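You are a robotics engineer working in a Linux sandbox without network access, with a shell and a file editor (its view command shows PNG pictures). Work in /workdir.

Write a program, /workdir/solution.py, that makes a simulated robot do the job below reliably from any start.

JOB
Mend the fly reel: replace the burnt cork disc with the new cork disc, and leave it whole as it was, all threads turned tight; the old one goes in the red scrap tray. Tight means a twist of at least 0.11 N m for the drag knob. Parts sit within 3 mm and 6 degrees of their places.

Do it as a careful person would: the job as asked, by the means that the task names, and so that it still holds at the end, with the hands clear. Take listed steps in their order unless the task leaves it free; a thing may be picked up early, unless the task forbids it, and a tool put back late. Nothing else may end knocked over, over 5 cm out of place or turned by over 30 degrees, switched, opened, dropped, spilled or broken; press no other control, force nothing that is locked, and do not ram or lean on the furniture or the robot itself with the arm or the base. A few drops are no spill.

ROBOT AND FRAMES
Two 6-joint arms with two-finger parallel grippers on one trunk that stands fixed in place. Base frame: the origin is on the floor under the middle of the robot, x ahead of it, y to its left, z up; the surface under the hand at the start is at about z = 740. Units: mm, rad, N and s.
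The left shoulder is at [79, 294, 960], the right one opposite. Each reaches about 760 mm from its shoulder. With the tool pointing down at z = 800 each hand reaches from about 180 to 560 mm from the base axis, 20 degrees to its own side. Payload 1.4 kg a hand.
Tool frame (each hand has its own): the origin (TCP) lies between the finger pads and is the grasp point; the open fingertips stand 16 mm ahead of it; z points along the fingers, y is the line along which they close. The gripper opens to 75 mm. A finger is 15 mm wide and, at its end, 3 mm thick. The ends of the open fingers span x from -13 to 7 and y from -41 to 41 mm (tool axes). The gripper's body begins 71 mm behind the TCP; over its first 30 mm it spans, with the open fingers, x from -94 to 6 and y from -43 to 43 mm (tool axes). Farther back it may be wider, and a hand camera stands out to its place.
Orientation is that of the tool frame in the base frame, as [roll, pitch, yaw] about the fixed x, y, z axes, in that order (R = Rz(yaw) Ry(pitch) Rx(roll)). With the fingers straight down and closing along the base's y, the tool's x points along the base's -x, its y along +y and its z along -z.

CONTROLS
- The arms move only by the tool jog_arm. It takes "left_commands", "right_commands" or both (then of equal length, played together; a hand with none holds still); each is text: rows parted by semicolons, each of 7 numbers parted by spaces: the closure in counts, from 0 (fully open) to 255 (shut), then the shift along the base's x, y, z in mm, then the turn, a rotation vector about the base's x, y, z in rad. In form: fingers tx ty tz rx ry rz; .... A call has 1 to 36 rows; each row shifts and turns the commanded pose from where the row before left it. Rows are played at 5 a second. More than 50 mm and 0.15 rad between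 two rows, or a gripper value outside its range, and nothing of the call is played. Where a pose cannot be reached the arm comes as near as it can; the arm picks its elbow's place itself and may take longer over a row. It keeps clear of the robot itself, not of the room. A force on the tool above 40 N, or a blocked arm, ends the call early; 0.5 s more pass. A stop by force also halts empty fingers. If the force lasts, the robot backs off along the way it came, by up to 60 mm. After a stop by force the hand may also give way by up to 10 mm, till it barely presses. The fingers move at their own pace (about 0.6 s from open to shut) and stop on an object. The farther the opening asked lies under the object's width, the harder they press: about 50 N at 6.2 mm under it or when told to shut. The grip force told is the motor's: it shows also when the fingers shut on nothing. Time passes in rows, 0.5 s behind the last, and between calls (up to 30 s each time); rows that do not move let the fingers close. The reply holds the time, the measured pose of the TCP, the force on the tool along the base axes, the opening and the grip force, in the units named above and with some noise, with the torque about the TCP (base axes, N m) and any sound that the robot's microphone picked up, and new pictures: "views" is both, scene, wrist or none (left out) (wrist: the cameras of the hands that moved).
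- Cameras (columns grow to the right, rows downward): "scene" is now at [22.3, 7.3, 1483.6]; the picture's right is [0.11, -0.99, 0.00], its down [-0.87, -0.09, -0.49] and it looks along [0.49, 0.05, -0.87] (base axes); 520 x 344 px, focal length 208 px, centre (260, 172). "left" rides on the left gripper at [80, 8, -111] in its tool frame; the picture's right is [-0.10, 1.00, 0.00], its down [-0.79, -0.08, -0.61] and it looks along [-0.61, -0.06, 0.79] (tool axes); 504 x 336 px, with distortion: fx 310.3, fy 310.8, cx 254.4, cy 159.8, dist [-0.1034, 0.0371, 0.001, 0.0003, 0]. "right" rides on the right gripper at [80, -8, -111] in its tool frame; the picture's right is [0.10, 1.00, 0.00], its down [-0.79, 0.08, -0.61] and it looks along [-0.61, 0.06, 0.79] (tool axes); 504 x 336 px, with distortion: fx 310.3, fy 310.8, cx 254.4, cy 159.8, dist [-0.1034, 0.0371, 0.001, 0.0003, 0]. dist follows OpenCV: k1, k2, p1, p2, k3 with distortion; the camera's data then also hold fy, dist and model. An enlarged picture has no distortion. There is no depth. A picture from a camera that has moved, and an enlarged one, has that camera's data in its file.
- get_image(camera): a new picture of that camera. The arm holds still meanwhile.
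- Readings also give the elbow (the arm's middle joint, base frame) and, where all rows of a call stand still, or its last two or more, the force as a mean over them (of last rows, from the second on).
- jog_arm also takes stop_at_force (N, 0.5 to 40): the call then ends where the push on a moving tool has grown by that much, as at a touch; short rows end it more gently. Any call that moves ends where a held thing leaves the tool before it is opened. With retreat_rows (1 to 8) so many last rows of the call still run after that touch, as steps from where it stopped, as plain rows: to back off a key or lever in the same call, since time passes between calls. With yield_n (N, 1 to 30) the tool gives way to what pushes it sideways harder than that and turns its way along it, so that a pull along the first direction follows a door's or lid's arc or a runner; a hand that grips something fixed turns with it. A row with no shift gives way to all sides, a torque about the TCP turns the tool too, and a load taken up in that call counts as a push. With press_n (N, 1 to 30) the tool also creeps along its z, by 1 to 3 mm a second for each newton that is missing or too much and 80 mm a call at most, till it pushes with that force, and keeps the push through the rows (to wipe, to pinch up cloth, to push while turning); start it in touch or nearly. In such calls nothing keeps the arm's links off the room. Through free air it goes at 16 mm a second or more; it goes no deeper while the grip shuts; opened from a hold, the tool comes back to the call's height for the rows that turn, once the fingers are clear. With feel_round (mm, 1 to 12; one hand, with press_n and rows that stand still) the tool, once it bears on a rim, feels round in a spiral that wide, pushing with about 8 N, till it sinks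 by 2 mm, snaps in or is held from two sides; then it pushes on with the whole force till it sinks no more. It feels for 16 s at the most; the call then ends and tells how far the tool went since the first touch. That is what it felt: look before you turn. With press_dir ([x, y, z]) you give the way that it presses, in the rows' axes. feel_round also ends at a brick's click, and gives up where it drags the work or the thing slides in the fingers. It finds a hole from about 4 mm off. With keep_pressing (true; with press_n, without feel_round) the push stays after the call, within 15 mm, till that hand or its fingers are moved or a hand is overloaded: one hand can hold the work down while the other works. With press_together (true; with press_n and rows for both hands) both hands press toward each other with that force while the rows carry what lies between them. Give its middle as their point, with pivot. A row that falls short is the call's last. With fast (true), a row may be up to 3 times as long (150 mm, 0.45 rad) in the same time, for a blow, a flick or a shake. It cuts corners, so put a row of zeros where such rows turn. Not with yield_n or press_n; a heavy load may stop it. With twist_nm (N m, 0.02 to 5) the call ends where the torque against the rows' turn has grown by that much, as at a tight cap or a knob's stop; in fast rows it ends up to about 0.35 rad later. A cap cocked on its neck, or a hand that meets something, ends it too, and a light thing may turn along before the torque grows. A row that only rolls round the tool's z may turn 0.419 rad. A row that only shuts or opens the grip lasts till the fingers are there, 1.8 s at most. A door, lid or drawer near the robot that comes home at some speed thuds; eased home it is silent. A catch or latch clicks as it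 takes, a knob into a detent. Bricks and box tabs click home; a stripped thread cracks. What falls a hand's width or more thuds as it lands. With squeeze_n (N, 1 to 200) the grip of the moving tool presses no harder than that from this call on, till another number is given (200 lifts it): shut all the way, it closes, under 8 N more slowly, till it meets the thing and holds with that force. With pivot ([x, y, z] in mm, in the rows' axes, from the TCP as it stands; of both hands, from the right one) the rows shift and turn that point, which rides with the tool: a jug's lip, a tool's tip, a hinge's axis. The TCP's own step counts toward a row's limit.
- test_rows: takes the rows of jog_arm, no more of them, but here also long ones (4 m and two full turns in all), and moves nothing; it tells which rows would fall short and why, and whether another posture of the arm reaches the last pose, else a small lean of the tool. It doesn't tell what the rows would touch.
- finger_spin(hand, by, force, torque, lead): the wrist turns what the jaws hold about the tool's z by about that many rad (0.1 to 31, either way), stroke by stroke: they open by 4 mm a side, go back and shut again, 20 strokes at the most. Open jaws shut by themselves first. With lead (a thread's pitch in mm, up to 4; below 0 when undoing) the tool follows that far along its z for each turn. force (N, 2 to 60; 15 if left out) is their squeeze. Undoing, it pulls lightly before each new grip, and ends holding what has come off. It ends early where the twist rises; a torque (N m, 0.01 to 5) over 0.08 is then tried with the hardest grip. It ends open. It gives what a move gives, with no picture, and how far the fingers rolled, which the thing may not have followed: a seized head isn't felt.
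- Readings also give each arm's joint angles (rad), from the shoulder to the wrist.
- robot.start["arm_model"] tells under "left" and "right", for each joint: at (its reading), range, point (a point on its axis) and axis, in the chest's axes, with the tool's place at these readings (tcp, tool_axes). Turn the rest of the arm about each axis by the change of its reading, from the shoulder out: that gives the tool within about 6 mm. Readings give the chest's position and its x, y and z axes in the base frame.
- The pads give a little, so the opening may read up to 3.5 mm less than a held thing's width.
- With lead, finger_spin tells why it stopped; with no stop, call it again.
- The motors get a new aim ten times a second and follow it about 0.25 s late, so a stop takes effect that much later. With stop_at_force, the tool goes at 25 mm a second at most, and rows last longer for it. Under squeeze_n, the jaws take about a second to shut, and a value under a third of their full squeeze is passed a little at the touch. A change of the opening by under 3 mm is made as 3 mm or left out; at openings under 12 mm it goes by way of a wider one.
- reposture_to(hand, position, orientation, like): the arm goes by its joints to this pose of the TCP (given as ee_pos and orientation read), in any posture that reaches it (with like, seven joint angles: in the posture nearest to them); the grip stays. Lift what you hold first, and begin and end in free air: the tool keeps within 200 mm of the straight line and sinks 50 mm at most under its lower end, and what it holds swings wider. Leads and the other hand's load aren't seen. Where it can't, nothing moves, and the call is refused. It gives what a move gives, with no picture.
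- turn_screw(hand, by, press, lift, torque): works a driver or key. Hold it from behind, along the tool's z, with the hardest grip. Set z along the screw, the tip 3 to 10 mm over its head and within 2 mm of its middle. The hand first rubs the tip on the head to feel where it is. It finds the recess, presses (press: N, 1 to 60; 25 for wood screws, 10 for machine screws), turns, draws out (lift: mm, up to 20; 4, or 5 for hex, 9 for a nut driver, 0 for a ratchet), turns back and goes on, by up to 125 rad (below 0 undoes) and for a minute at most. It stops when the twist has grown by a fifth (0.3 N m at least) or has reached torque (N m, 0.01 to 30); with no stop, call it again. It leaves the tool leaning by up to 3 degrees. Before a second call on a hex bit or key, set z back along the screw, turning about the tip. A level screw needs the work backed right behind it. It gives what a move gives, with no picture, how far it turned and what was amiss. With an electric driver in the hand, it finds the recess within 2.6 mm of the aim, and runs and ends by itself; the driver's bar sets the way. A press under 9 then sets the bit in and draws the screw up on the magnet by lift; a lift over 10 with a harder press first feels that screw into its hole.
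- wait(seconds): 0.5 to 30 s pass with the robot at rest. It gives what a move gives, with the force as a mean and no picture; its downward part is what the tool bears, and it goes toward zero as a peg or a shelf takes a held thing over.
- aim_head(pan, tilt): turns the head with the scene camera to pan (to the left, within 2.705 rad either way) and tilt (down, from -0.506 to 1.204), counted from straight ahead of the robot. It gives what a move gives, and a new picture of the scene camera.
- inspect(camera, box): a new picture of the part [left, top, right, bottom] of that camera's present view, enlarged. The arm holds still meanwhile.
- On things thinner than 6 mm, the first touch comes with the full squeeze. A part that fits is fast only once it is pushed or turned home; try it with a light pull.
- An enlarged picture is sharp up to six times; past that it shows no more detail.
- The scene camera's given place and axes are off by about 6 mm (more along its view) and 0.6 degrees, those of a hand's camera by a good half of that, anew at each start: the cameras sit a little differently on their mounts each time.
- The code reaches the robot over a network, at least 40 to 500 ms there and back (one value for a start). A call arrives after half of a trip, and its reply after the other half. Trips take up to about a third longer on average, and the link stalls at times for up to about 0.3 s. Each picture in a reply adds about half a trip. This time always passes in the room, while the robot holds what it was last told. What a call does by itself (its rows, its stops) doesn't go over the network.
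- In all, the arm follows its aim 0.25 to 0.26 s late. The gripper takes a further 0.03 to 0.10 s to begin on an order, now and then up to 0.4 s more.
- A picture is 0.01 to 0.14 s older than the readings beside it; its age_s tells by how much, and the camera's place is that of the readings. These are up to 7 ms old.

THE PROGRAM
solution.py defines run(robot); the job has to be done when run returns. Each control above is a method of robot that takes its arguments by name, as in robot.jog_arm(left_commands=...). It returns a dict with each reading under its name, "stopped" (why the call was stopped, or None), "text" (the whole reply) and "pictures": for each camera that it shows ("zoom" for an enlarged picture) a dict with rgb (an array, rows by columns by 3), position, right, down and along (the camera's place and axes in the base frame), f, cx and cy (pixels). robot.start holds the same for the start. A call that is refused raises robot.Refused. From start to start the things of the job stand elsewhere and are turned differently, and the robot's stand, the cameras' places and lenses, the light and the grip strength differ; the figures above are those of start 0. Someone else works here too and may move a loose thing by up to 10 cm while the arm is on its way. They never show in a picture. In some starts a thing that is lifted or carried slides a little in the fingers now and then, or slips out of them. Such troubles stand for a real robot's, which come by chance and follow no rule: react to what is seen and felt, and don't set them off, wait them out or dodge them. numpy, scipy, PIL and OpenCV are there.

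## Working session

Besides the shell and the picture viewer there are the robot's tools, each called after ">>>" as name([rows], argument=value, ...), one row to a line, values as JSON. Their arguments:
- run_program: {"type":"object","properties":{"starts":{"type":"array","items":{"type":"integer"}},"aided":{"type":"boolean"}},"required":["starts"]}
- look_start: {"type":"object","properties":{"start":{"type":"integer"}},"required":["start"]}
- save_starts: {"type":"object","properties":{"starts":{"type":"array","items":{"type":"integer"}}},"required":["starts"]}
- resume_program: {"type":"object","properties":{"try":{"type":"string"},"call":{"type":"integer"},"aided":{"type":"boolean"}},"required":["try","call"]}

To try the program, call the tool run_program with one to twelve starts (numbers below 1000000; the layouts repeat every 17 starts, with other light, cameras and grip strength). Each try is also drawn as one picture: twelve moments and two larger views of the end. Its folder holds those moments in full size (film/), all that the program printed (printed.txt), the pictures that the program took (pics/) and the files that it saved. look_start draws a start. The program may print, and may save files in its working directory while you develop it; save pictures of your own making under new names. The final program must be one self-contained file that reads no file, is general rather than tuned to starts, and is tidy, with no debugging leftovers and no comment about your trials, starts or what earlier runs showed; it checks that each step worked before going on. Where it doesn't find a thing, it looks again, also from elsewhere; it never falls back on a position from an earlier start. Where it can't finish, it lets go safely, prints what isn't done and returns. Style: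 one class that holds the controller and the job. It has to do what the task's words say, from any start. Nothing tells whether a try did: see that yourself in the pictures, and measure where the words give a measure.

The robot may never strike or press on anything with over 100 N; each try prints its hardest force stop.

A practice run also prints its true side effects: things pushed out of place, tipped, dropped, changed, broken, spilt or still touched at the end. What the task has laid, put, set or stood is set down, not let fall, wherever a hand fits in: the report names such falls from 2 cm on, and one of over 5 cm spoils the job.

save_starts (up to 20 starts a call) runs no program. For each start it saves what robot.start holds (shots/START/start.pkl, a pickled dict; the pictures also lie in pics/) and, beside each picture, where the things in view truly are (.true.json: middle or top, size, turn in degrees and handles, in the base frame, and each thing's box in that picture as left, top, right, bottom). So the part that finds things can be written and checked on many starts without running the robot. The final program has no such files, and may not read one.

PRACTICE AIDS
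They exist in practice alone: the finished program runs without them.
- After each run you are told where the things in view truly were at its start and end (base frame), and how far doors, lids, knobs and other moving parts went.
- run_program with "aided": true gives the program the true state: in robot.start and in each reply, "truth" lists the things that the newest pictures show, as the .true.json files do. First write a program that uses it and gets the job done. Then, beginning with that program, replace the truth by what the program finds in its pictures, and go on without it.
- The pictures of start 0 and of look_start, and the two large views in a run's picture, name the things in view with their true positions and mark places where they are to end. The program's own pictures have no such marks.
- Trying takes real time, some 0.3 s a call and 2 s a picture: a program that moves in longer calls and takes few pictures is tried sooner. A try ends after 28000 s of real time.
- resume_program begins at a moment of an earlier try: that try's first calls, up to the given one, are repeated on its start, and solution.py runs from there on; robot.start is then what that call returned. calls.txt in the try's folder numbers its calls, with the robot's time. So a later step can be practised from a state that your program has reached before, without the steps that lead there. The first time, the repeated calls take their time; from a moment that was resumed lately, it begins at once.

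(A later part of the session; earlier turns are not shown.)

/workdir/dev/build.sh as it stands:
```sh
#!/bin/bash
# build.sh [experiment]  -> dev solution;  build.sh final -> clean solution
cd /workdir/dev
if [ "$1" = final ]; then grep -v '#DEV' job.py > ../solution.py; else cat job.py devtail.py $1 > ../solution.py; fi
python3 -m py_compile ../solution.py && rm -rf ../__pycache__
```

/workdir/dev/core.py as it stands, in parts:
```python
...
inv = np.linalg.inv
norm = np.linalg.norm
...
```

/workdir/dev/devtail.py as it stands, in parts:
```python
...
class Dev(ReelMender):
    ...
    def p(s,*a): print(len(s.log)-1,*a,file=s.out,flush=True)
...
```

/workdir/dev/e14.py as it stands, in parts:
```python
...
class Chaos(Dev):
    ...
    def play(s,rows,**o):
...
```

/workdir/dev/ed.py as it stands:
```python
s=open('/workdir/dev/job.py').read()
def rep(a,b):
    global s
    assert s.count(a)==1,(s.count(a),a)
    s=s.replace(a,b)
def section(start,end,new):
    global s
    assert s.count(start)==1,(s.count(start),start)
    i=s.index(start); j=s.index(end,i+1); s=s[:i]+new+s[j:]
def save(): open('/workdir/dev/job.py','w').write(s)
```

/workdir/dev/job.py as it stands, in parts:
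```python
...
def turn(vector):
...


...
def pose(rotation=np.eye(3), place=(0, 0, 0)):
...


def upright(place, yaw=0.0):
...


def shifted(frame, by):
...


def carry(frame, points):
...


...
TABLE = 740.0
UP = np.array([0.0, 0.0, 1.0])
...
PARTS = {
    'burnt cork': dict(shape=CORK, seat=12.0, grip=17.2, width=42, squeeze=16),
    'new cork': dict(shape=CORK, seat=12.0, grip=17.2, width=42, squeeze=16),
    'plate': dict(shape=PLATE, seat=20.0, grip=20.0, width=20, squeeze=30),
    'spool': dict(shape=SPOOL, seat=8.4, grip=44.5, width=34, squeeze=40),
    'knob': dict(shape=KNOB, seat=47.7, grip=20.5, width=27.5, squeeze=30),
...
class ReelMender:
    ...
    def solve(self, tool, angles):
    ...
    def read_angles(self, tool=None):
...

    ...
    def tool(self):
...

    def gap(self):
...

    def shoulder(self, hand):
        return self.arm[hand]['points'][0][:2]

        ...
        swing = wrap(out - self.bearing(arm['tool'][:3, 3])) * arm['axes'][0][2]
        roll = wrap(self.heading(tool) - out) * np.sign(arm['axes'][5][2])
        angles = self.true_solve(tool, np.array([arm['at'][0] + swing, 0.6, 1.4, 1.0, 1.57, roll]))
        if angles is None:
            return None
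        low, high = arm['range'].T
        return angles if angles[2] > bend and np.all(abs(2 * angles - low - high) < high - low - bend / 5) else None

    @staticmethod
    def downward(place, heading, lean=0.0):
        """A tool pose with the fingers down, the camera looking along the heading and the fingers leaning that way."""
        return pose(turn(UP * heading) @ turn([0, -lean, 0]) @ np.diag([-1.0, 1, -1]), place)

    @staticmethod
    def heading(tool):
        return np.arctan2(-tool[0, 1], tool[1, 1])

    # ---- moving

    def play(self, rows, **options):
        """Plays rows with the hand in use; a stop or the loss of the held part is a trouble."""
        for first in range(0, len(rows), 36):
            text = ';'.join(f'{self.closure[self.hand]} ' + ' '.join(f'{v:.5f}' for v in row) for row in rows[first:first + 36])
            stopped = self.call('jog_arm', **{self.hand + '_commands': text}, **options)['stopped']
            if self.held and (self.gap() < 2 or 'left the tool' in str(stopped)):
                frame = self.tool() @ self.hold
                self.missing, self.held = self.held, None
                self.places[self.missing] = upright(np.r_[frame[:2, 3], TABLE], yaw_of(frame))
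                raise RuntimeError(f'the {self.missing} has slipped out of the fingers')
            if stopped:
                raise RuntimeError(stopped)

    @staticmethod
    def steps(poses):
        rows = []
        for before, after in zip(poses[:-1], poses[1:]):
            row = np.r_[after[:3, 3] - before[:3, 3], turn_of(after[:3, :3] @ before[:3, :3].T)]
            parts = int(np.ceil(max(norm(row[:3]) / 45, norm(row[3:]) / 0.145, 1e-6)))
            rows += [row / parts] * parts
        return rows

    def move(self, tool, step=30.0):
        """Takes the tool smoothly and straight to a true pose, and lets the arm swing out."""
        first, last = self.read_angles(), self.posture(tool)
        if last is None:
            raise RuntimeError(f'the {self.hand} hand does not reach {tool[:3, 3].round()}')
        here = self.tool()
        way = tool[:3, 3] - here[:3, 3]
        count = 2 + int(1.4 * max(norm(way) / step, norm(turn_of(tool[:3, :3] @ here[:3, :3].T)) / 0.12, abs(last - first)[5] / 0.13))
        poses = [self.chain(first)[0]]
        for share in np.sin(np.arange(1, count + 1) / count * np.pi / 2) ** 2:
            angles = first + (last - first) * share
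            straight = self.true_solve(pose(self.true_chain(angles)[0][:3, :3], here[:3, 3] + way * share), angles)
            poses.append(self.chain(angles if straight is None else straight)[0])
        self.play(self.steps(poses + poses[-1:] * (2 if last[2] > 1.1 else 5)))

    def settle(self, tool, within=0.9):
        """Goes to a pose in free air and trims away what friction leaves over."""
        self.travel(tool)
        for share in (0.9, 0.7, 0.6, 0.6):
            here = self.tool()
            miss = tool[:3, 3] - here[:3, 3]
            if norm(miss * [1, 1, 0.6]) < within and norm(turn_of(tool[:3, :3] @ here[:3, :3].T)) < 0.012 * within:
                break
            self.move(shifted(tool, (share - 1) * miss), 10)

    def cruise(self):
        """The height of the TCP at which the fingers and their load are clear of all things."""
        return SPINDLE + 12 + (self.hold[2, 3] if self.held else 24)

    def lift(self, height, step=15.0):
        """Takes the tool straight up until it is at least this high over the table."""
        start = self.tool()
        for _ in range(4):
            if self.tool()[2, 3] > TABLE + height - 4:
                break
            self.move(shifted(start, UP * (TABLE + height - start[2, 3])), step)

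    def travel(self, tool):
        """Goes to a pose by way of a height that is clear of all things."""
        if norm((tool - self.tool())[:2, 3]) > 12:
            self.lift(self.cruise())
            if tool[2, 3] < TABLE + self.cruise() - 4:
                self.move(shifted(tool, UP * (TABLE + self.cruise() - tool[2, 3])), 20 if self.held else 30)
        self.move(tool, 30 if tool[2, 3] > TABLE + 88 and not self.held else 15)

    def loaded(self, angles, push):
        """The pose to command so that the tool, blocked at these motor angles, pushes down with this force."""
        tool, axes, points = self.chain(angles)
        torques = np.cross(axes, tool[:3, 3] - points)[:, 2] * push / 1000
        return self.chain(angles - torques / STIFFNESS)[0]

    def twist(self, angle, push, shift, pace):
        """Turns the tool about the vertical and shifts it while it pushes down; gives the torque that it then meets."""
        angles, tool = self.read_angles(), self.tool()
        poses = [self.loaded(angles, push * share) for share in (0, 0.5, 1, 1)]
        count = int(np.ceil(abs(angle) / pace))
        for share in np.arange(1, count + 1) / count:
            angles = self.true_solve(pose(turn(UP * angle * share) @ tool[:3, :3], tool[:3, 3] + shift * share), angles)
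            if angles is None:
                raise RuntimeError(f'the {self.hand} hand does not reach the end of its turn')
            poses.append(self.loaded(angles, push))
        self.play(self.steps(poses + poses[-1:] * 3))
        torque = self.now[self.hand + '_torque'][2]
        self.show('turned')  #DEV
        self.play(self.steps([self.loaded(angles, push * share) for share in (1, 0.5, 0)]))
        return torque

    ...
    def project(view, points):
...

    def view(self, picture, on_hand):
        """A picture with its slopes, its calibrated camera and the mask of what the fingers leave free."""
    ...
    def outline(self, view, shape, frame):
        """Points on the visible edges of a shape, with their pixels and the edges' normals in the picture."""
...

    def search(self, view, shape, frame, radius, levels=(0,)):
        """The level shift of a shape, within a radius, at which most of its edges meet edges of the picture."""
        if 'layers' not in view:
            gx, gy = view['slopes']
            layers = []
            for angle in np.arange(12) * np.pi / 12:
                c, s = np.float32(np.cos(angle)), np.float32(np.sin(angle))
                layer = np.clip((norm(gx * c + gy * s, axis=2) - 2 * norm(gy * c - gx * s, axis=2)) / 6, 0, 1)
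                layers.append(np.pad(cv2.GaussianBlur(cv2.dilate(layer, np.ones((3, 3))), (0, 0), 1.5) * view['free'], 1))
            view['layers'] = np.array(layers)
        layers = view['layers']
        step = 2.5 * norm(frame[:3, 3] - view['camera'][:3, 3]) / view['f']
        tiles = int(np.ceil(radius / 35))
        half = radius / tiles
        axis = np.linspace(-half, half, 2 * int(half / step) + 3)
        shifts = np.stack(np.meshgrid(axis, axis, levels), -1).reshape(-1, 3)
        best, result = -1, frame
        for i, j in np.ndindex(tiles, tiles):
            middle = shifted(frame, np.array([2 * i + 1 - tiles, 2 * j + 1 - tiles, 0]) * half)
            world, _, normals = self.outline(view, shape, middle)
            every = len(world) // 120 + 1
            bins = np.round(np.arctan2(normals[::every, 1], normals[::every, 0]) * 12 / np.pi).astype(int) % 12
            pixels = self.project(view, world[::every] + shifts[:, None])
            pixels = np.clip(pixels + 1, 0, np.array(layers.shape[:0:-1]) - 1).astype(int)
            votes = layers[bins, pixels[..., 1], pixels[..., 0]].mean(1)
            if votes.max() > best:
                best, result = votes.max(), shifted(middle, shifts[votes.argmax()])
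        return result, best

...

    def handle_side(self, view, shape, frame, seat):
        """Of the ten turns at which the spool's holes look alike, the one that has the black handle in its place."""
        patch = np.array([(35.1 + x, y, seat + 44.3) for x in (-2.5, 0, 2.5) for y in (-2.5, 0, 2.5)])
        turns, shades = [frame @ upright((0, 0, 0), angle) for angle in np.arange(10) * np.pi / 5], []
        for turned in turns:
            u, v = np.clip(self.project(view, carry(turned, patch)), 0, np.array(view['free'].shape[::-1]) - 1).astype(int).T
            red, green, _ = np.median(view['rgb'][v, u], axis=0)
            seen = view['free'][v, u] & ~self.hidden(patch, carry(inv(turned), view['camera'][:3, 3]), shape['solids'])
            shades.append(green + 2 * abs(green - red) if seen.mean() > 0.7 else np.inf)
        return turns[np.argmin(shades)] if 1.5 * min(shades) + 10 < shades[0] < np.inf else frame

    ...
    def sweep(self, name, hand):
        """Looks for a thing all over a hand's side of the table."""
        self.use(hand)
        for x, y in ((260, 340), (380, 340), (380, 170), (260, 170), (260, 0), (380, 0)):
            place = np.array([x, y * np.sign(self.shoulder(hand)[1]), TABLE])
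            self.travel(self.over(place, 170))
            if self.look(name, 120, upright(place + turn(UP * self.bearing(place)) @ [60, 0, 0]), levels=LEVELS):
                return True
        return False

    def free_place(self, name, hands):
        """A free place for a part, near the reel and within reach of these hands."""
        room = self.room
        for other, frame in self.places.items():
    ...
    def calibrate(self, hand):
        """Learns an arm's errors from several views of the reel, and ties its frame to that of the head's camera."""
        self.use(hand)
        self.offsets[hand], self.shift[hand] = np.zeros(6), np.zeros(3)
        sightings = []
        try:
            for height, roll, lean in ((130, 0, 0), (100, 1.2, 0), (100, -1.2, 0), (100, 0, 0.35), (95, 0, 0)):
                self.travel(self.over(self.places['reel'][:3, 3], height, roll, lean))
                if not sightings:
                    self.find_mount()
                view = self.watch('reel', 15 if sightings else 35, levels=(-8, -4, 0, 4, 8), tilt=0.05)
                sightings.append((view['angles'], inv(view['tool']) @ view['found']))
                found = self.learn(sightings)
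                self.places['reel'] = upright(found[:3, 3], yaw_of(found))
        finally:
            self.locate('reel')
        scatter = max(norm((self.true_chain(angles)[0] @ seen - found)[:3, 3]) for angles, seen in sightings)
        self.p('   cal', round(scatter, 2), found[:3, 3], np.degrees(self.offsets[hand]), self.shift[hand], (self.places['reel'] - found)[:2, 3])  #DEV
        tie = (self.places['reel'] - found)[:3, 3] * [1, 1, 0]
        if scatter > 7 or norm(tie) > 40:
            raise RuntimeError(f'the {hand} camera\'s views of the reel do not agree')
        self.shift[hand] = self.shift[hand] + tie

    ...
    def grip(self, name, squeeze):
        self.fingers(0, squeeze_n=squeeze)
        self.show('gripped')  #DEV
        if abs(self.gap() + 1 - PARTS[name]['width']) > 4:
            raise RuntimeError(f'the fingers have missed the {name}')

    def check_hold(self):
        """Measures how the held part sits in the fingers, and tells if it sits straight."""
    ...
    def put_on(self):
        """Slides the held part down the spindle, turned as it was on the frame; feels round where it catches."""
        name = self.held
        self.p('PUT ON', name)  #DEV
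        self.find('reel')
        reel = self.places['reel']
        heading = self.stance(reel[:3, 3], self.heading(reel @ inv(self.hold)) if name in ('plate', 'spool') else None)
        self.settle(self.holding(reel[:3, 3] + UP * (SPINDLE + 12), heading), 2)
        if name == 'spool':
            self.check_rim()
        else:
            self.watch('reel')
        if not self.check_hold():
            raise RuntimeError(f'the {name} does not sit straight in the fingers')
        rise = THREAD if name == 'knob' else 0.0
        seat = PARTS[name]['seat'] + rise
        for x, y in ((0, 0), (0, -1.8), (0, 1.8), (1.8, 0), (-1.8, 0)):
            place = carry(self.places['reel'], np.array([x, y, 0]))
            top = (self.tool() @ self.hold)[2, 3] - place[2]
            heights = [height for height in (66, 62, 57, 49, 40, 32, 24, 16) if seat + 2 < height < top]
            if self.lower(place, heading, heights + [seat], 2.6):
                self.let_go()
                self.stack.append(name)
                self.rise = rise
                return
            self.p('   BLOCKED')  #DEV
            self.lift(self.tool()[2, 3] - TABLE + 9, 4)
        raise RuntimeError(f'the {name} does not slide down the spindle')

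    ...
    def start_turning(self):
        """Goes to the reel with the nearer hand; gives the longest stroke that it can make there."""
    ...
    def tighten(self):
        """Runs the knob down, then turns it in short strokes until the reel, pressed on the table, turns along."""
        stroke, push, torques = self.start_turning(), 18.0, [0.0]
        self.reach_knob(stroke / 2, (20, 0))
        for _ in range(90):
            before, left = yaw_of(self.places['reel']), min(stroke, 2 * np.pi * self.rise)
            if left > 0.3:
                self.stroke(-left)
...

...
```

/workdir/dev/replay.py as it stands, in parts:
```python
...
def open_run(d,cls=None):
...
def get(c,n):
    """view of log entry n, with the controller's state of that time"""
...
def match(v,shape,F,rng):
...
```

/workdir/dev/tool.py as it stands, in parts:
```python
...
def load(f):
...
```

```bash
cd /workdir/dev && python3 - <<'E'
import pickle,glob,numpy as np
F=[]
for f in glob.glob('../runs/019_*/log.pkl'):
    log,_=pickle.load(open(f,'rb'))
    for a,b in zip(log[:-1],log[1:]):
        if a[1]=='jog_arm' and b[1]=='inspect': F.append(a[3][a[4]['hand']+'_ft_force'])
F=np.array(F); print(len(F),np.percentile(F[:,2],[0,1,50,99,99.9,100]),np.percentile(np.linalg.norm(F[:,:2],axis=1),[50,99,100]))
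E
cat > /tmp/p3.py <<'E'
from ed import *
rep("if self.held and (self.gap() < 2 or 'left the tool' in str(stopped)):","if self.held and (not self.spans(self.held) or 'left the tool' in str(stopped)):")
rep('''    def shoulder(self, hand):''','''    def spans(self, name):
        """Tells if the fingers stand as far apart as they do on this part."""
        return abs(self.gap() + 1 - PARTS[name]['width']) < 4

    def push(self):
        return self.now[self.hand + '_ft_force'][2]

    def shoulder(self, hand):''')
rep("        if abs(self.gap() + 1 - PARTS[name]['width']) > 4:\n","        if not self.spans(name):\n")
rep('''            miss = tool[:3, 3] - here[:3, 3]
''','''            miss = tool[:3, 3] - here[:3, 3]
            if miss[2] < -2 and self.push() > 11:
                self.relax()
                raise RuntimeError('something is in the way of the fingers')
''')
rep('''    def twist(self''','''    def relax(self):
        """Takes back the push of a blocked tool."""
        angles, push = self.read_angles(), self.push()
        self.play(self.steps([self.loaded(angles, push * share) for share in (1, 0.5, 0, 0)]))

    def twist(self''')
rep('''            else:
                return False
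        return True

    def check_rim''','''            else:
                self.relax()
                return False
        return True

    def check_rim''')
rep('''            self.lift(self.tool()[2, 3] - TABLE + 9, 4)
''','''            self.lift(self.tool()[2, 3] - TABLE + 7, 4)
            self.check_hold()
''')
rep("if scatter > 7 or","if scatter > 9 or")
rep("self.start_turning(), 18.0, [0.0]","self.start_turning(), 20.0, [0.0]")
save()
E
PYTHONPATH=.:$PYTHONPATH python3 /tmp/p3.py && ./build.sh
```

```text
1366 [-2.7    -1.935  -0.3     1.5     2.3635  2.5   ] [1.20415946 5.67439831 8.96270049]
```

```bash
cd /workdir/dev && cp job.py job_v2.py && cat > /tmp/p4.py <<'E'
from ed import *
rep("self.push() > 11","self.push() > 8")
section("    def search(self","    def handle_side(",'''    @staticmethod
    def edge_layers(view):
        """How much of an edge there is near each pixel, for twelve directions."""
        if 'layers' not in view:
            gx, gy = view['slopes']
            layers = []
            for angle in np.arange(12) * np.pi / 12:
                c, s = np.float32(np.cos(angle)), np.float32(np.sin(angle))
                layer = np.clip((norm(gx * c + gy * s, axis=2) - 2 * norm(gy * c - gx * s, axis=2)) / 6, 0, 1)
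                layers.append(np.pad(cv2.GaussianBlur(cv2.dilate(layer, np.ones((3, 3))), (0, 0), 1.5) * view['free'], 1))
            view['layers'] = np.array(layers)
        return view['layers']

    def votes(self, view, shape, frame, shifts):
        """How well a shape meets the edges of a picture at each of these shifts."""
        layers = self.edge_layers(view)
        world, _, normals = self.outline(view, shape, frame)
        every = len(world) // 120 + 1
        bins = np.round(np.arctan2(normals[::every, 1], normals[::every, 0]) * 12 / np.pi).astype(int) % 12
        pixels = self.project(view, world[::every] + shifts[:, None])
        pixels = np.clip(pixels + 1, 0, np.array(layers.shape[:0:-1]) - 1).astype(int)
        return layers[bins, pixels[..., 1], pixels[..., 0]].mean(1)

    def search(self, views, shape, frame, radius, levels=(0,)):
        """The shift of a shape, within a radius, at which most of its edges meet edges of the pictures."""
        step = 2.5 * norm(frame[:3, 3] - views[0]['camera'][:3, 3]) / views[0]['f']
        tiles = int(np.ceil(radius / 35))
        half = radius / tiles
        axis = np.linspace(-half, half, 2 * int(half / step) + 3)
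        shifts = np.stack(np.meshgrid(axis, axis, levels), -1).reshape(-1, 3)
        best, result = -1, frame
        for i, j in np.ndindex(tiles, tiles):
            middle = shifted(frame, np.array([2 * i + 1 - tiles, 2 * j + 1 - tiles, 0]) * half)
            votes = sum(self.votes(view, shape, middle, shifts) for view in views)
            if votes.max() > best:
                best, result = votes.max(), shifted(middle, shifts[votes.argmax()])
        return result, best

    def nearest_edges(self, view, shape, frame, reach):
        """For the outline's points in view: how far off an edge is, if there is one, and how the pose moves them.

        Also gives the number of all points of the outline.
        """
        height, width = view['free'].shape
        world, pixels, normals = self.outline(view, shape, frame)
        keep = np.all((pixels > 3) & (pixels < [width - 4, height - 4]), axis=1)
        keep[keep] = view['free'][pixels[keep, 1].astype(int), pixels[keep, 0].astype(int)] > 0
        if not keep.any():
            return np.zeros(0), np.zeros(0, bool), np.zeros((0, 6)), keep
        world, pixels, normals = world[keep], pixels[keep], normals[keep]
        steps = np.arange(-reach, reach + 0.01, 0.25)
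        spots = (pixels[:, None] + steps[:, None] * normals[:, None] - 0.5).astype(np.float32)
        gx, gy = (cv2.remap(slope, spots[..., 0], spots[..., 1], cv2.INTER_CUBIC, borderMode=cv2.BORDER_REPLICATE)
                  for slope in view['slopes'])
        nx, ny = normals.T[:, :, None, None]
        across, along = norm(gx * nx + gy * ny, axis=2), norm(gx * ny - gy * nx, axis=2)
        peak = (across >= np.roll(across, 1, 1)) & (across > np.roll(across, -1, 1)) & (across > np.maximum(2 * along, 2.5))
        peak[:, [0, -1]] = False
        merit = peak * np.minimum(across, 15) * np.exp(-0.5 * (steps / (0.6 * reach)) ** 2)
        local = carry(inv(view['camera']), world)
        pull = np.c_[normals, -(normals * local[:, :2]).sum(1) / local[:, 2]] * view['f'] / local[:, 2:]
        pull = pull @ view['camera'][:3, :3].T
        return steps[merit.argmax(1)], merit.max(1) > 0, np.c_[pull, np.cross(world - frame[:3, 3], pull)], keep

    def refine(self, views, shape, frame, spread, reaches=(6, 5, 4, 3, 2, 2), visible=0.2):
        """Fits a shape's pose to the edges near it; gives it with the share of the outline that is met."""
        moved, prior = np.zeros(6), np.diag(1 / np.array(spread) ** 2)
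        for reach in reaches:
            edges = [self.nearest_edges(view, shape, frame, reach) for view in views]
            miss, found, jacobian, in_view = map(np.concatenate, zip(*edges))
            if in_view.mean() < visible:
                return frame, 0.0
            step = np.zeros(6)
            for _ in range(6):
                weight = found / (1 + ((miss - jacobian @ step) * 4 / reach) ** 2)
                step = np.linalg.solve(jacobian.T @ (jacobian * weight[:, None]) + prior, jacobian.T @ (weight * miss) - prior @ moved)
            moved += step
            frame = pose(turn(step[3:]) @ frame[:3, :3], frame[:3, 3] + step[:3])
        return frame, float(np.mean(found & (abs(miss - jacobian @ step) < 1.2)))

''')
rep('''        """For the outline's points in view: how far off an edge is, if there is one, and how the pose moves them.

        Also gives the number of all points of the outline.
        """''','''        """Gives how far off an edge is from each point in view, if there is one, how the pose moves it, and which these are."""''')
import ed,re
ed.s=re.sub(r'self\.(search|refine)\(view,',r'self.\1([view],',ed.s)
save()
E
PYTHONPATH=.:$PYTHONPATH python3 /tmp/p4.py && ./build.sh && cat > t1.py <<'E'
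"""offline test of the askew search on run 020"""
from replay import *
import multiprocessing as mp,time,re
KEY={'knob':'drag knob','spool':'reel spool','plate':'ratchet plate','burnt cork':'burnt cork disc'}
def whole(name):
    shape=PARTS[name]['shape']; solids=[s for s in shape['solids'] if s[:2]==(0,0)]
    if name=='knob': return dict(rings=[(0,0,9.14,18),(0,0,13.3,18),(0,0,13.3,6),(0,0,10,0),(0,0,3.2,0)],flanks=[(13.7,6,18),(10,0,6)],solids=solids)
    if name=='spool': return dict(rings=[(0,0,46,27),(0,0,17,38.3),(0,0,46,0)],solids=shape['solids'])
    return shape
def askew(c,views,name,place):
    shape=whole(name); mid=PARTS[name]['grip']-12
    trials=[]
    for tilt in (0,15,30,45)+((60,75,90,180) if name=='knob' else ()):
        for way in np.arange(0,2*np.pi,0.35/max(np.sin(np.radians(tilt)),0.01)):
            F=pose(turn(np.radians(tilt)*np.array([np.cos(way),np.sin(way),0])),place)@upright((0,0,-mid))
            F,_=max((c.search(views[:1],shape,shifted(F,UP*l),105) for l in (12,32,52)),key=lambda t:t[1])
            sight=(F[:3,3]-views[0]['camera'][:3,3]); sight/=-sight[2]
            shifts=np.outer(np.arange(-24,25,2.),sight)
            v=sum(c.votes(w,shape,F,shifts) for w in views)
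            trials.append((v.max(),shifted(F,shifts[v.argmax()])))
    trials.sort(key=lambda t:-t[0])
    fits=[c.refine(views,shape,F,(5,5,5,.2,.2,.2),visible=.5) for _,F in trials[:10]]
    return sorted(fits,key=lambda f:-f[1])
def one(a):
    r,n,name=a; c=open_run(r); ns=[e[0] for e in c.log[:n+1] if e[1]=='inspect'][-4:]
    V=[get(c,k) for k in ns]; T=lambda k:[t for e in c.log[:n+1] for t in e[3].get('truth') or [] if t['name']==k][-1]
    t=T(KEY[name]); f=T('reel frame'); ax=np.array(f['centre'][:2])-6*np.array([-np.sin(np.radians(f['yaw'])),np.cos(np.radians(f['yaw']))])
    t0=time.time(); fits=askew(c,[V[3],V[1],V[2]],name,c.places[name][:3,3]); F,q=fits[0]
    cen=carry(F,UP*t['size'][2]/2); want=np.array(t['centre'])+np.r_[c.places['reel'][:2,3]-ax,0]
    other=[g[1] for g in fits if norm(carry(g[0],UP*t['size'][2]/2)-cen)>8 or g[0][:3,2]@F[:3,2]<.9]
    return f"{r[9:]:>2} {name:10} q {q:.2f} next {max(other+[0]):.2f} tilt {np.degrees(np.arccos(F[2,2])):.0f} true {t['tilt']} err {(cen-want).round()} {time.time()-t0:.0f}s"
if __name__=='__main__':
    A=[(os.path.basename(d),int(m[1]),m[2]) for d in glob.glob('../runs/020_*') for l in open(d+'/out.txt') if (m:=re.match(r'(\d+) DROP (.*?) r ',l))]
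    A=sorted([a for a in A if len(sys.argv)<2 or a[2] in sys.argv[1:]],key=lambda a:(a[2],int(a[0][9:])))
    with mp.Pool(2) as p: print('\n'.join(p.map(one,A,1)))
E
time OMP_NUM_THREADS=1 python3 t1.py 2>&1 | tail -40
```

```text
 0 burnt cork q 0.74 next 0.00 tilt 24 true 12 err [ 1. -0. -4.] 8s
 2 burnt cork q 0.52 next 0.44 tilt 25 true 28 err [ 3.  1. -3.] 8s
 3 burnt cork q 0.61 next 0.51 tilt 24 true 12 err [ 1. -0.  0.] 6s
 6 burnt cork q 0.64 next 0.62 tilt 6 true 0 err [ 1.  1. -3.] 7s
 7 burnt cork q 0.68 next 0.51 tilt 12 true 14 err [ 2.  2. -9.] 6s
 8 burnt cork q 0.90 next 0.00 tilt 23 true 18 err [-10.  -3.  -6.] 6s
 9 burnt cork q 0.68 next 0.66 tilt 29 true 12 err [ 3. -1. -3.] 7s
 0 knob       q 0.47 next 0.39 tilt 75 true 90 err [-40.   2. -22.] 21s
 2 knob       q 0.42 next 0.34 tilt 71 true 180 err [91. -2. 25.] 20s
 3 knob       q 0.38 next 0.38 tilt 31 true 180 err [-115.  -34.   38.] 21s
 6 knob       q 0.53 next 0.38 tilt 44 true 36 err [ 4. -3. -4.] 21s
 7 knob       q 0.58 next 0.51 tilt 53 true 52 err [ 2.  2. -0.] 22s
 8 knob       q 0.65 next 0.49 tilt 86 true 90 err [ 4. -0. -5.] 21s
 9 knob       q 0.40 next 0.39 tilt 15 true 5 err [ 2.  1. -2.] 19s
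10 knob       q 0.64 next 0.46 tilt 55 true 90 err [ 96. -85. -42.] 20s
11 knob       q 0.62 next 0.55 tilt 90 true 90 err [ 0. -0. -1.] 19s
12 knob       q 0.62 next 0.61 tilt 1 true 180 err [ 1.  1. -8.] 19s
 0 plate      q 0.64 next 0.00 tilt 27 true 28 err [ 1.  1. -3.] 6s
 2 plate      q 0.57 next 0.00 tilt 22 true 23 err [ 1.  1. -2.] 6s
 3 plate      q 0.58 next 0.39 tilt 12 true 0 err [ 2. -0. -3.] 6s
 6 plate      q 0.53 next 0.00 tilt 3 true 0 err [ 1.  3. -2.] 6s
 7 plate      q 0.39 next 0.38 tilt 22 true 180 err [23. 58. 17.] 6s
 8 plate      q 0.72 next 0.00 tilt 25 true 27 err [ 2.  4. -5.] 6s
 9 plate      q 0.53 next 0.37 tilt 2 true 0 err [ 1. -0. -3.] 6s
11 plate      q 0.44 next 0.43 tilt 22 true 162 err [ 21. -26.  -4.] 6s
12 plate      q 0.38 next 0.37 tilt 19 true 162 err [ 1. -1.  3.] 6s
 0 spool      q 0.67 next 0.40 tilt 9 true 8 err [ 0. -0. -2.] 7s
 2 spool      q 0.67 next 0.43 tilt 19 true 18 err [ 2.  1. -3.] 7s
 3 spool      q 0.65 next 0.48 tilt 2 true 1 err [ 2.  1. -3.] 7s
 6 spool      q 0.60 next 0.43 tilt 25 true 26 err [-1.  2. -1.] 7s
 7 spool      q 0.76 next 0.47 tilt 11 true 11 err [-1. -1. -3.] 6s
 8 spool      q 0.77 next 0.46 tilt 50 true 51 err [-9. -4. -6.] 6s
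 9 spool      q 0.34 next 0.29 tilt 49 true 174 err [-68. -65. -42.] 7s
12 spool      q 0.75 next 0.48 tilt 29 true 29 err [ 4.  1. -5.] 7s
real	3m0.223s
user	5m44.887s
sys	0m11.917s
```

```bash
cd /workdir && ls && ls dev && wc -l dev/job.py && sed -n 1,330p dev/job.py
```

```text
dev
mont.py
pics
runs
shots
solution.py
start0
ba.py
base.py
build.sh
cal.py
cal2.py
core.py
devkit.py
devtail.py
e1.py
e10.py
e11.py
e12.py
e13.py
e14.py
e2.py
e3.py
e4.py
e5.py
e6.py
e7.py
e8.py
e9.py
ed.py
f2.py
f3.py
f4.py
fing.py
fing2.py
fit0.py
fit1.py
fp.py
fp2.py
fric.py
job.py
job_v0.py
job_v1.py
job_v2.py
q.py
replay.py
s1.py
s2.py
s3.py
s4.py
sum.sh
t1.py
tool.py
tt.py
v.py
1191 dev/job.py
"""Mends the fly reel: takes it apart, swaps the cork disc and puts it together again.

Lengths are in mm. A pose is a 4 x 4 matrix in the base frame; that of a thing lies at the middle of its underside.
A shape lists the edges that a thing shows, as rings (x, y, radius, z), lines and flanks (radius, low, high), and the
upright cylinders (x, y, radius, low, high) that hide edges.
"""
import cv2
import numpy as np
from numpy.linalg import inv, norm
from scipy.spatial.transform import Rotation


def turn(vector):
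    return cv2.Rodrigues(np.asarray(vector, float))[0]


def turn_of(matrix):
    return Rotation.from_matrix(matrix).as_rotvec()


def pose(rotation=np.eye(3), place=(0, 0, 0)):
    result = np.eye(4)
    result[:3, :3], result[:3, 3] = rotation, place
    return result


def upright(place, yaw=0.0):
    return pose(turn([0, 0, yaw]), place)


def shifted(frame, by):
    return pose(frame[:3, :3], frame[:3, 3] + by)


def carry(frame, points):
    return points @ frame[:3, :3].T + frame[:3, 3]


def squared(columns):
    u, _, v = np.linalg.svd(columns)
    return u @ v


def yaw_of(frame):
    return np.arctan2(frame[1, 0] - frame[0, 1], frame[0, 0] + frame[1, 1])


def wrap(angle):
    return (angle + np.pi) % (2 * np.pi) - np.pi


def arc(radius, z, degrees):
    return [(radius * np.cos(angle), radius * np.sin(angle), z) for angle in np.radians(degrees)]


TABLE = 740.0
UP = np.array([0.0, 0.0, 1.0])
STIFFNESS = np.array([80.0, 80, 80, 10, 10, 10])
FINGER = np.array([[-6.4, 0, 14.7], [4.7, 0, 15.9], [6.2, 2.6, 16.0], [6.4, 7.5, -11.8], [6.7, 15.85, -32.4]])
FINGER_BACK = np.array([[7.0, 36, -65], [-60, 0, -62], [-15, 0, 0]])
SPINDLE = 58.0
THREAD = 6.0
STROKE = 3.4
TIGHT = 0.11
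TRIES = 6
TRAY_FLOOR = 4.0
REACH = 515.0
SURE = 0.55
LIKELY = 0.4
LEVELS = np.arange(-4.0, 22, 5)
HEAD_POSES = ((0.0, 1.1), (0.35, 0.95), (-0.35, 0.95))
CELL = 2.5
GRID = np.stack(np.meshgrid(np.arange(120, 680, CELL), np.arange(-595, 595, CELL), TABLE, indexing='ij'), -1)[:, :, 0]

FRAME = dict(
    rings=[(0, 0, 52, 3), (0, 0, 2, SPINDLE)], flanks=[(3.9, 13, 46), (3, 49, 56)],
    lines=[arc(radius, 34, degrees) for radius in (48, 52) for degrees in (range(50, 131, 10), range(260, 281, 10))]
    + [arc(48, 3, [degrees]) + arc(48, 34, [degrees]) for degrees in (50, 130, 260, 280)],
    solids=[(0, 0, 4, 0, 47), (0, 0, 3, 0, 57)])
CORK = dict(rings=[(0, 0, 20.9, 7.6), (0, 0, 21, 0.4), (0, 0, 5.95, 8)], solids=[(0, 0, 21, 0.3, 7.7)])
PLATE = dict(rings=[(0, 0, 19.7, 2.8), (0, 0, 10.1, 11.4), (0, 0, 5, 11.4)],
             solids=[(0, 0, 19.5, 0, 2.8), (0, 0, 10, 0, 11.4)])
SPOOL = dict(
    rings=[(0, 0, 46, 27), (0, 0, 17, 38.3), (-35.6, 0, 4.6, 30.2), (35.1, 0, 5, 44.3)]
    + [(x, y, 5.5, z) for x, y, z in arc(35, 27, range(18, 360, 36))],
    solids=[(0, 0, 46, 24, 27), (0, 0, 46, 0, 2.6), (0, 0, 42, 0, 27), (0, 0, 17, 27, 38.3), (35.1, 0, 5, 27, 44.3),
            (-35.6, 0, 4.6, 27, 30.2)])
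KNOB = dict(rings=[(0, 0, 9.14, 18), (0, 0, 12.9, 18)], solids=[(0, 0, 13, 6, 18), (0, 0, 10, 0, 6)])

# seat: height of the underside on the reel; grip: height of the TCP over the underside; width: at the grip.
PARTS = {
    'burnt cork': dict(shape=CORK, seat=12.0, grip=17.2, width=42, squeeze=16),
    'new cork': dict(shape=CORK, seat=12.0, grip=17.2, width=42, squeeze=16),
    'plate': dict(shape=PLATE, seat=20.0, grip=20.0, width=20, squeeze=30),
    'spool': dict(shape=SPOOL, seat=8.4, grip=44.5, width=34, squeeze=40),
    'knob': dict(shape=KNOB, seat=47.7, grip=20.5, width=27.5, squeeze=30),
}
RADIUS = {'burnt cork': 21, 'new cork': 21, 'plate': 20, 'spool': 46, 'knob': 14, 'reel': 56, 'tray': 66}


class ReelMender:
    def __init__(self, robot):
        self.robot = robot
        self.now = robot.start
        self.hands = ('left', 'right')
        chest = pose(squared(np.array(self.now['chest axes']).T), self.now['chest position'])
        self.arm, self.given_mount = {}, {}
        for hand in self.hands:
            model = robot.start['arm_model'][hand]
            real = [i for i, axis in enumerate(model['axis']) if any(axis)]
            axes = np.array(model['axis'])[real] @ chest[:3, :3].T
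            self.arm[hand] = dict(
                real=real, at=np.array(model['at'])[real], range=np.array(model['range'])[real],
                points=carry(chest, np.array(model['point'])[real]), axes=axes / norm(axes, axis=1)[:, None],
                tool=chest @ pose(squared(np.array(model['tool_axes']).T), model['tcp']))
            self.given_mount[hand] = inv(self.read_pose(hand)) @ self.given_camera(self.now['pictures'][hand])
        self.mount = dict(self.given_mount)
        self.offsets = {hand: np.zeros(6) for hand in self.hands}
        self.shift = {hand: np.zeros(3) for hand in self.hands}
        self.closure = {hand: 0 for hand in self.hands}
        self.head = self.given_camera(self.now['pictures']['scene'])
        self.hand = None
        self.held, self.hold = None, None
        self.missing = None
        self.stack = ['burnt cork', 'plate', 'spool', 'knob']
        self.places = {}
        self.rise = 0.0
        self.lean = 0.0
        self.frame_yaw = None
        self.home = None
        self.room = None

    def call(self, name, **arguments):
        try:
            reply = getattr(self.robot, name)(**arguments)
        except self.robot.Refused as refusal:
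            raise RuntimeError(f'{name} was refused: {refusal}') from None
        if 'left_ee_pos' in reply:
            self.now = reply
        return reply

    # ---- kinematics

    def chain(self, angles):
        """The tool's pose and the joints' axes and points at these joint angles."""
        arm = self.arm[self.hand]
        frame, axes, points = np.eye(4), [], []
        for axis, point, angle in zip(arm['axes'], arm['points'], angles - arm['at']):
            axes.append(frame[:3, :3] @ axis)
            points.append(carry(frame, point))
            rotation = turn(axis * angle)
            frame = frame @ pose(rotation, point - rotation @ point)
        return frame @ arm['tool'], np.array(axes), np.array(points)

    def solve(self, tool, angles):
        for _ in range(40):
            frame, axes, points = self.chain(angles)
            miss = np.r_[tool[:3, 3] - frame[:3, 3], 200 * turn_of(tool[:3, :3] @ frame[:3, :3].T)]
            if norm(miss) < 0.01:
                return angles
            jacobian = np.c_[np.cross(axes, frame[:3, 3] - points), 200 * axes]
            step = np.linalg.solve(jacobian @ jacobian.T + 4 * np.eye(6), jacobian @ miss)
            angles = angles + step * min(1, 0.4 / abs(step).max())
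        return None

    def read_pose(self, hand):
        return pose(Rotation.from_euler('xyz', self.now[hand + '_orientation']).as_matrix(), self.now[hand + '_ee_pos'])

    def read_angles(self, tool=None):
        rough = np.array(self.now[self.hand + '_joint angles'])[self.arm[self.hand]['real']]
        fine = self.solve(self.read_pose(self.hand) if tool is None else tool, rough)
        return rough if fine is None else fine

    def true_chain(self, angles):
        """As chain, for motor angles, with the arm's calibrated errors."""
        tool, axes, points = self.chain(angles + self.offsets[self.hand])
        return shifted(tool, self.shift[self.hand]), axes, points + self.shift[self.hand]

    def true_solve(self, tool, angles):
        found = self.solve(shifted(tool, -self.shift[self.hand]), angles + self.offsets[self.hand])
        return None if found is None else found - self.offsets[self.hand]

    def tool(self):
        return self.true_chain(self.read_angles())[0]

    def gap(self):
        return self.now[self.hand + '_finger_gap']

    def spans(self, name):
        """Tells if the fingers stand as far apart as they do on this part."""
        return abs(self.gap() + 1 - PARTS[name]['width']) < 4

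    def push(self):
        return self.now[self.hand + '_ft_force'][2]

    def shoulder(self, hand):
        return self.arm[hand]['points'][0][:2]

    def bearing(self, place):
        x, y = place[:2] - self.shoulder(self.hand)
        return np.arctan2(y, x)

    def away(self, hand, place):
        return norm(place[..., :2] - self.shoulder(hand), axis=-1)

    def lean_for(self, *places):
        """How far the fingers have to lean outward to work at all of these places."""
        return float(np.clip((max(self.away(self.hand, place) for place in places) - 455) / 240, 0, 0.4))

    def posture(self, tool, bend=0.3):
        """Motor angles for a true pose with the elbow bent at least so much, or None."""
        arm = self.arm[self.hand]
        out = self.bearing(tool[:3, 3])
        swing = wrap(out - self.bearing(arm['tool'][:3, 3])) * arm['axes'][0][2]
        roll = wrap(self.heading(tool) - out) * np.sign(arm['axes'][5][2])
        angles = self.true_solve(tool, np.array([arm['at'][0] + swing, 0.6, 1.4, 1.0, 1.57, roll]))
        if angles is None:
            return None
        low, high = arm['range'].T
        return angles if angles[2] > bend and np.all(abs(2 * angles - low - high) < high - low - bend / 5) else None

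    @staticmethod
    def downward(place, heading, lean=0.0):
        """A tool pose with the fingers down, the camera looking along the heading and the fingers leaning that way."""
        return pose(turn(UP * heading) @ turn([0, -lean, 0]) @ np.diag([-1.0, 1, -1]), place)

    @staticmethod
    def heading(tool):
        return np.arctan2(-tool[0, 1], tool[1, 1])

    # ---- moving

    def play(self, rows, **options):
        """Plays rows with the hand in use; a stop or the loss of the held part is a trouble."""
        for first in range(0, len(rows), 36):
            text = ';'.join(f'{self.closure[self.hand]} ' + ' '.join(f'{v:.5f}' for v in row) for row in rows[first:first + 36])
            stopped = self.call('jog_arm', **{self.hand + '_commands': text}, **options)['stopped']
            if self.held and (not self.spans(self.held) or 'left the tool' in str(stopped)):
                frame = self.tool() @ self.hold
                self.missing, self.held = self.held, None
                self.places[self.missing] = upright(np.r_[frame[:2, 3], TABLE], yaw_of(frame))
                raise RuntimeError(f'the {self.missing} has slipped out of the fingers')
            if stopped:
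                raise RuntimeError(stopped)

    @staticmethod
    def steps(poses):
        rows = []
        for before, after in zip(poses[:-1], poses[1:]):
            row = np.r_[after[:3, 3] - before[:3, 3], turn_of(after[:3, :3] @ before[:3, :3].T)]
            parts = int(np.ceil(max(norm(row[:3]) / 45, norm(row[3:]) / 0.145, 1e-6)))
            rows += [row / parts] * parts
        return rows

    def move(self, tool, step=30.0):
        """Takes the tool smoothly and straight to a true pose, and lets the arm swing out."""
        first, last = self.read_angles(), self.posture(tool)
        if last is None:
            raise RuntimeError(f'the {self.hand} hand does not reach {tool[:3, 3].round()}')
        here = self.tool()
        way = tool[:3, 3] - here[:3, 3]
        count = 2 + int(1.4 * max(norm(way) / step, norm(turn_of(tool[:3, :3] @ here[:3, :3].T)) / 0.12, abs(last - first)[5] / 0.13))
        poses = [self.chain(first)[0]]
        for share in np.sin(np.arange(1, count + 1) / count * np.pi / 2) ** 2:
            angles = first + (last - first) * share
            straight = self.true_solve(pose(self.true_chain(angles)[0][:3, :3], here[:3, 3] + way * share), angles)
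            poses.append(self.chain(angles if straight is None else straight)[0])
        self.play(self.steps(poses + poses[-1:] * (2 if last[2] > 1.1 else 5)))

    def settle(self, tool, within=0.9):
        """Goes to a pose in free air and trims away what friction leaves over."""
        self.travel(tool)
        for share in (0.9, 0.7, 0.6, 0.6):
            here = self.tool()
            miss = tool[:3, 3] - here[:3, 3]
            if miss[2] < -2 and self.push() > 8:
                self.relax()
                raise RuntimeError('something is in the way of the fingers')
            if norm(miss * [1, 1, 0.6]) < within and norm(turn_of(tool[:3, :3] @ here[:3, :3].T)) < 0.012 * within:
                break
            self.move(shifted(tool, (share - 1) * miss), 10)

    def cruise(self):
        """The height of the TCP at which the fingers and their load are clear of all things."""
        return SPINDLE + 12 + (self.hold[2, 3] if self.held else 24)

    def lift(self, height, step=15.0):
        """Takes the tool straight up until it is at least this high over the table."""
        start = self.tool()
        for _ in range(4):
            if self.tool()[2, 3] > TABLE + height - 4:
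                break
            self.move(shifted(start, UP * (TABLE + height - start[2, 3])), step)

    def travel(self, tool):
        """Goes to a pose by way of a height that is clear of all things."""
        if norm((tool - self.tool())[:2, 3]) > 12:
            self.lift(self.cruise())
            if tool[2, 3] < TABLE + self.cruise() - 4:
                self.move(shifted(tool, UP * (TABLE + self.cruise() - tool[2, 3])), 20 if self.held else 30)
        self.move(tool, 30 if tool[2, 3] > TABLE + 88 and not self.held else 15)

    def loaded(self, angles, push):
        """The pose to command so that the tool, blocked at these motor angles, pushes down with this force."""
        tool, axes, points = self.chain(angles)
        torques = np.cross(axes, tool[:3, 3] - points)[:, 2] * push / 1000
        return self.chain(angles - torques / STIFFNESS)[0]

    def relax(self):
        """Takes back the push of a blocked tool."""
        angles, push = self.read_angles(), self.push()
        self.play(self.steps([self.loaded(angles, push * share) for share in (1, 0.5, 0, 0)]))

    def twist(self, angle, push, shift, pace):
        """Turns the tool about the vertical and shifts it while it pushes down; gives the torque that it then meets."""
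        angles, tool = self.read_angles(), self.tool()
        poses = [self.loaded(angles, push * share) for share in (0, 0.5, 1, 1)]
        count = int(np.ceil(abs(angle) / pace))
        for share in np.arange(1, count + 1) / count:
            angles = self.true_solve(pose(turn(UP * angle * share) @ tool[:3, :3], tool[:3, 3] + shift * share), angles)
            if angles is None:
                raise RuntimeError(f'the {self.hand} hand does not reach the end of its turn')
            poses.append(self.loaded(angles, push))
        self.play(self.steps(poses + poses[-1:] * 3))
        torque = self.now[self.hand + '_torque'][2]
        self.show('turned')  #DEV
        self.play(self.steps([self.loaded(angles, push * share) for share in (1, 0.5, 0)]))
        return torque

    def fingers(self, gap, **options):
```

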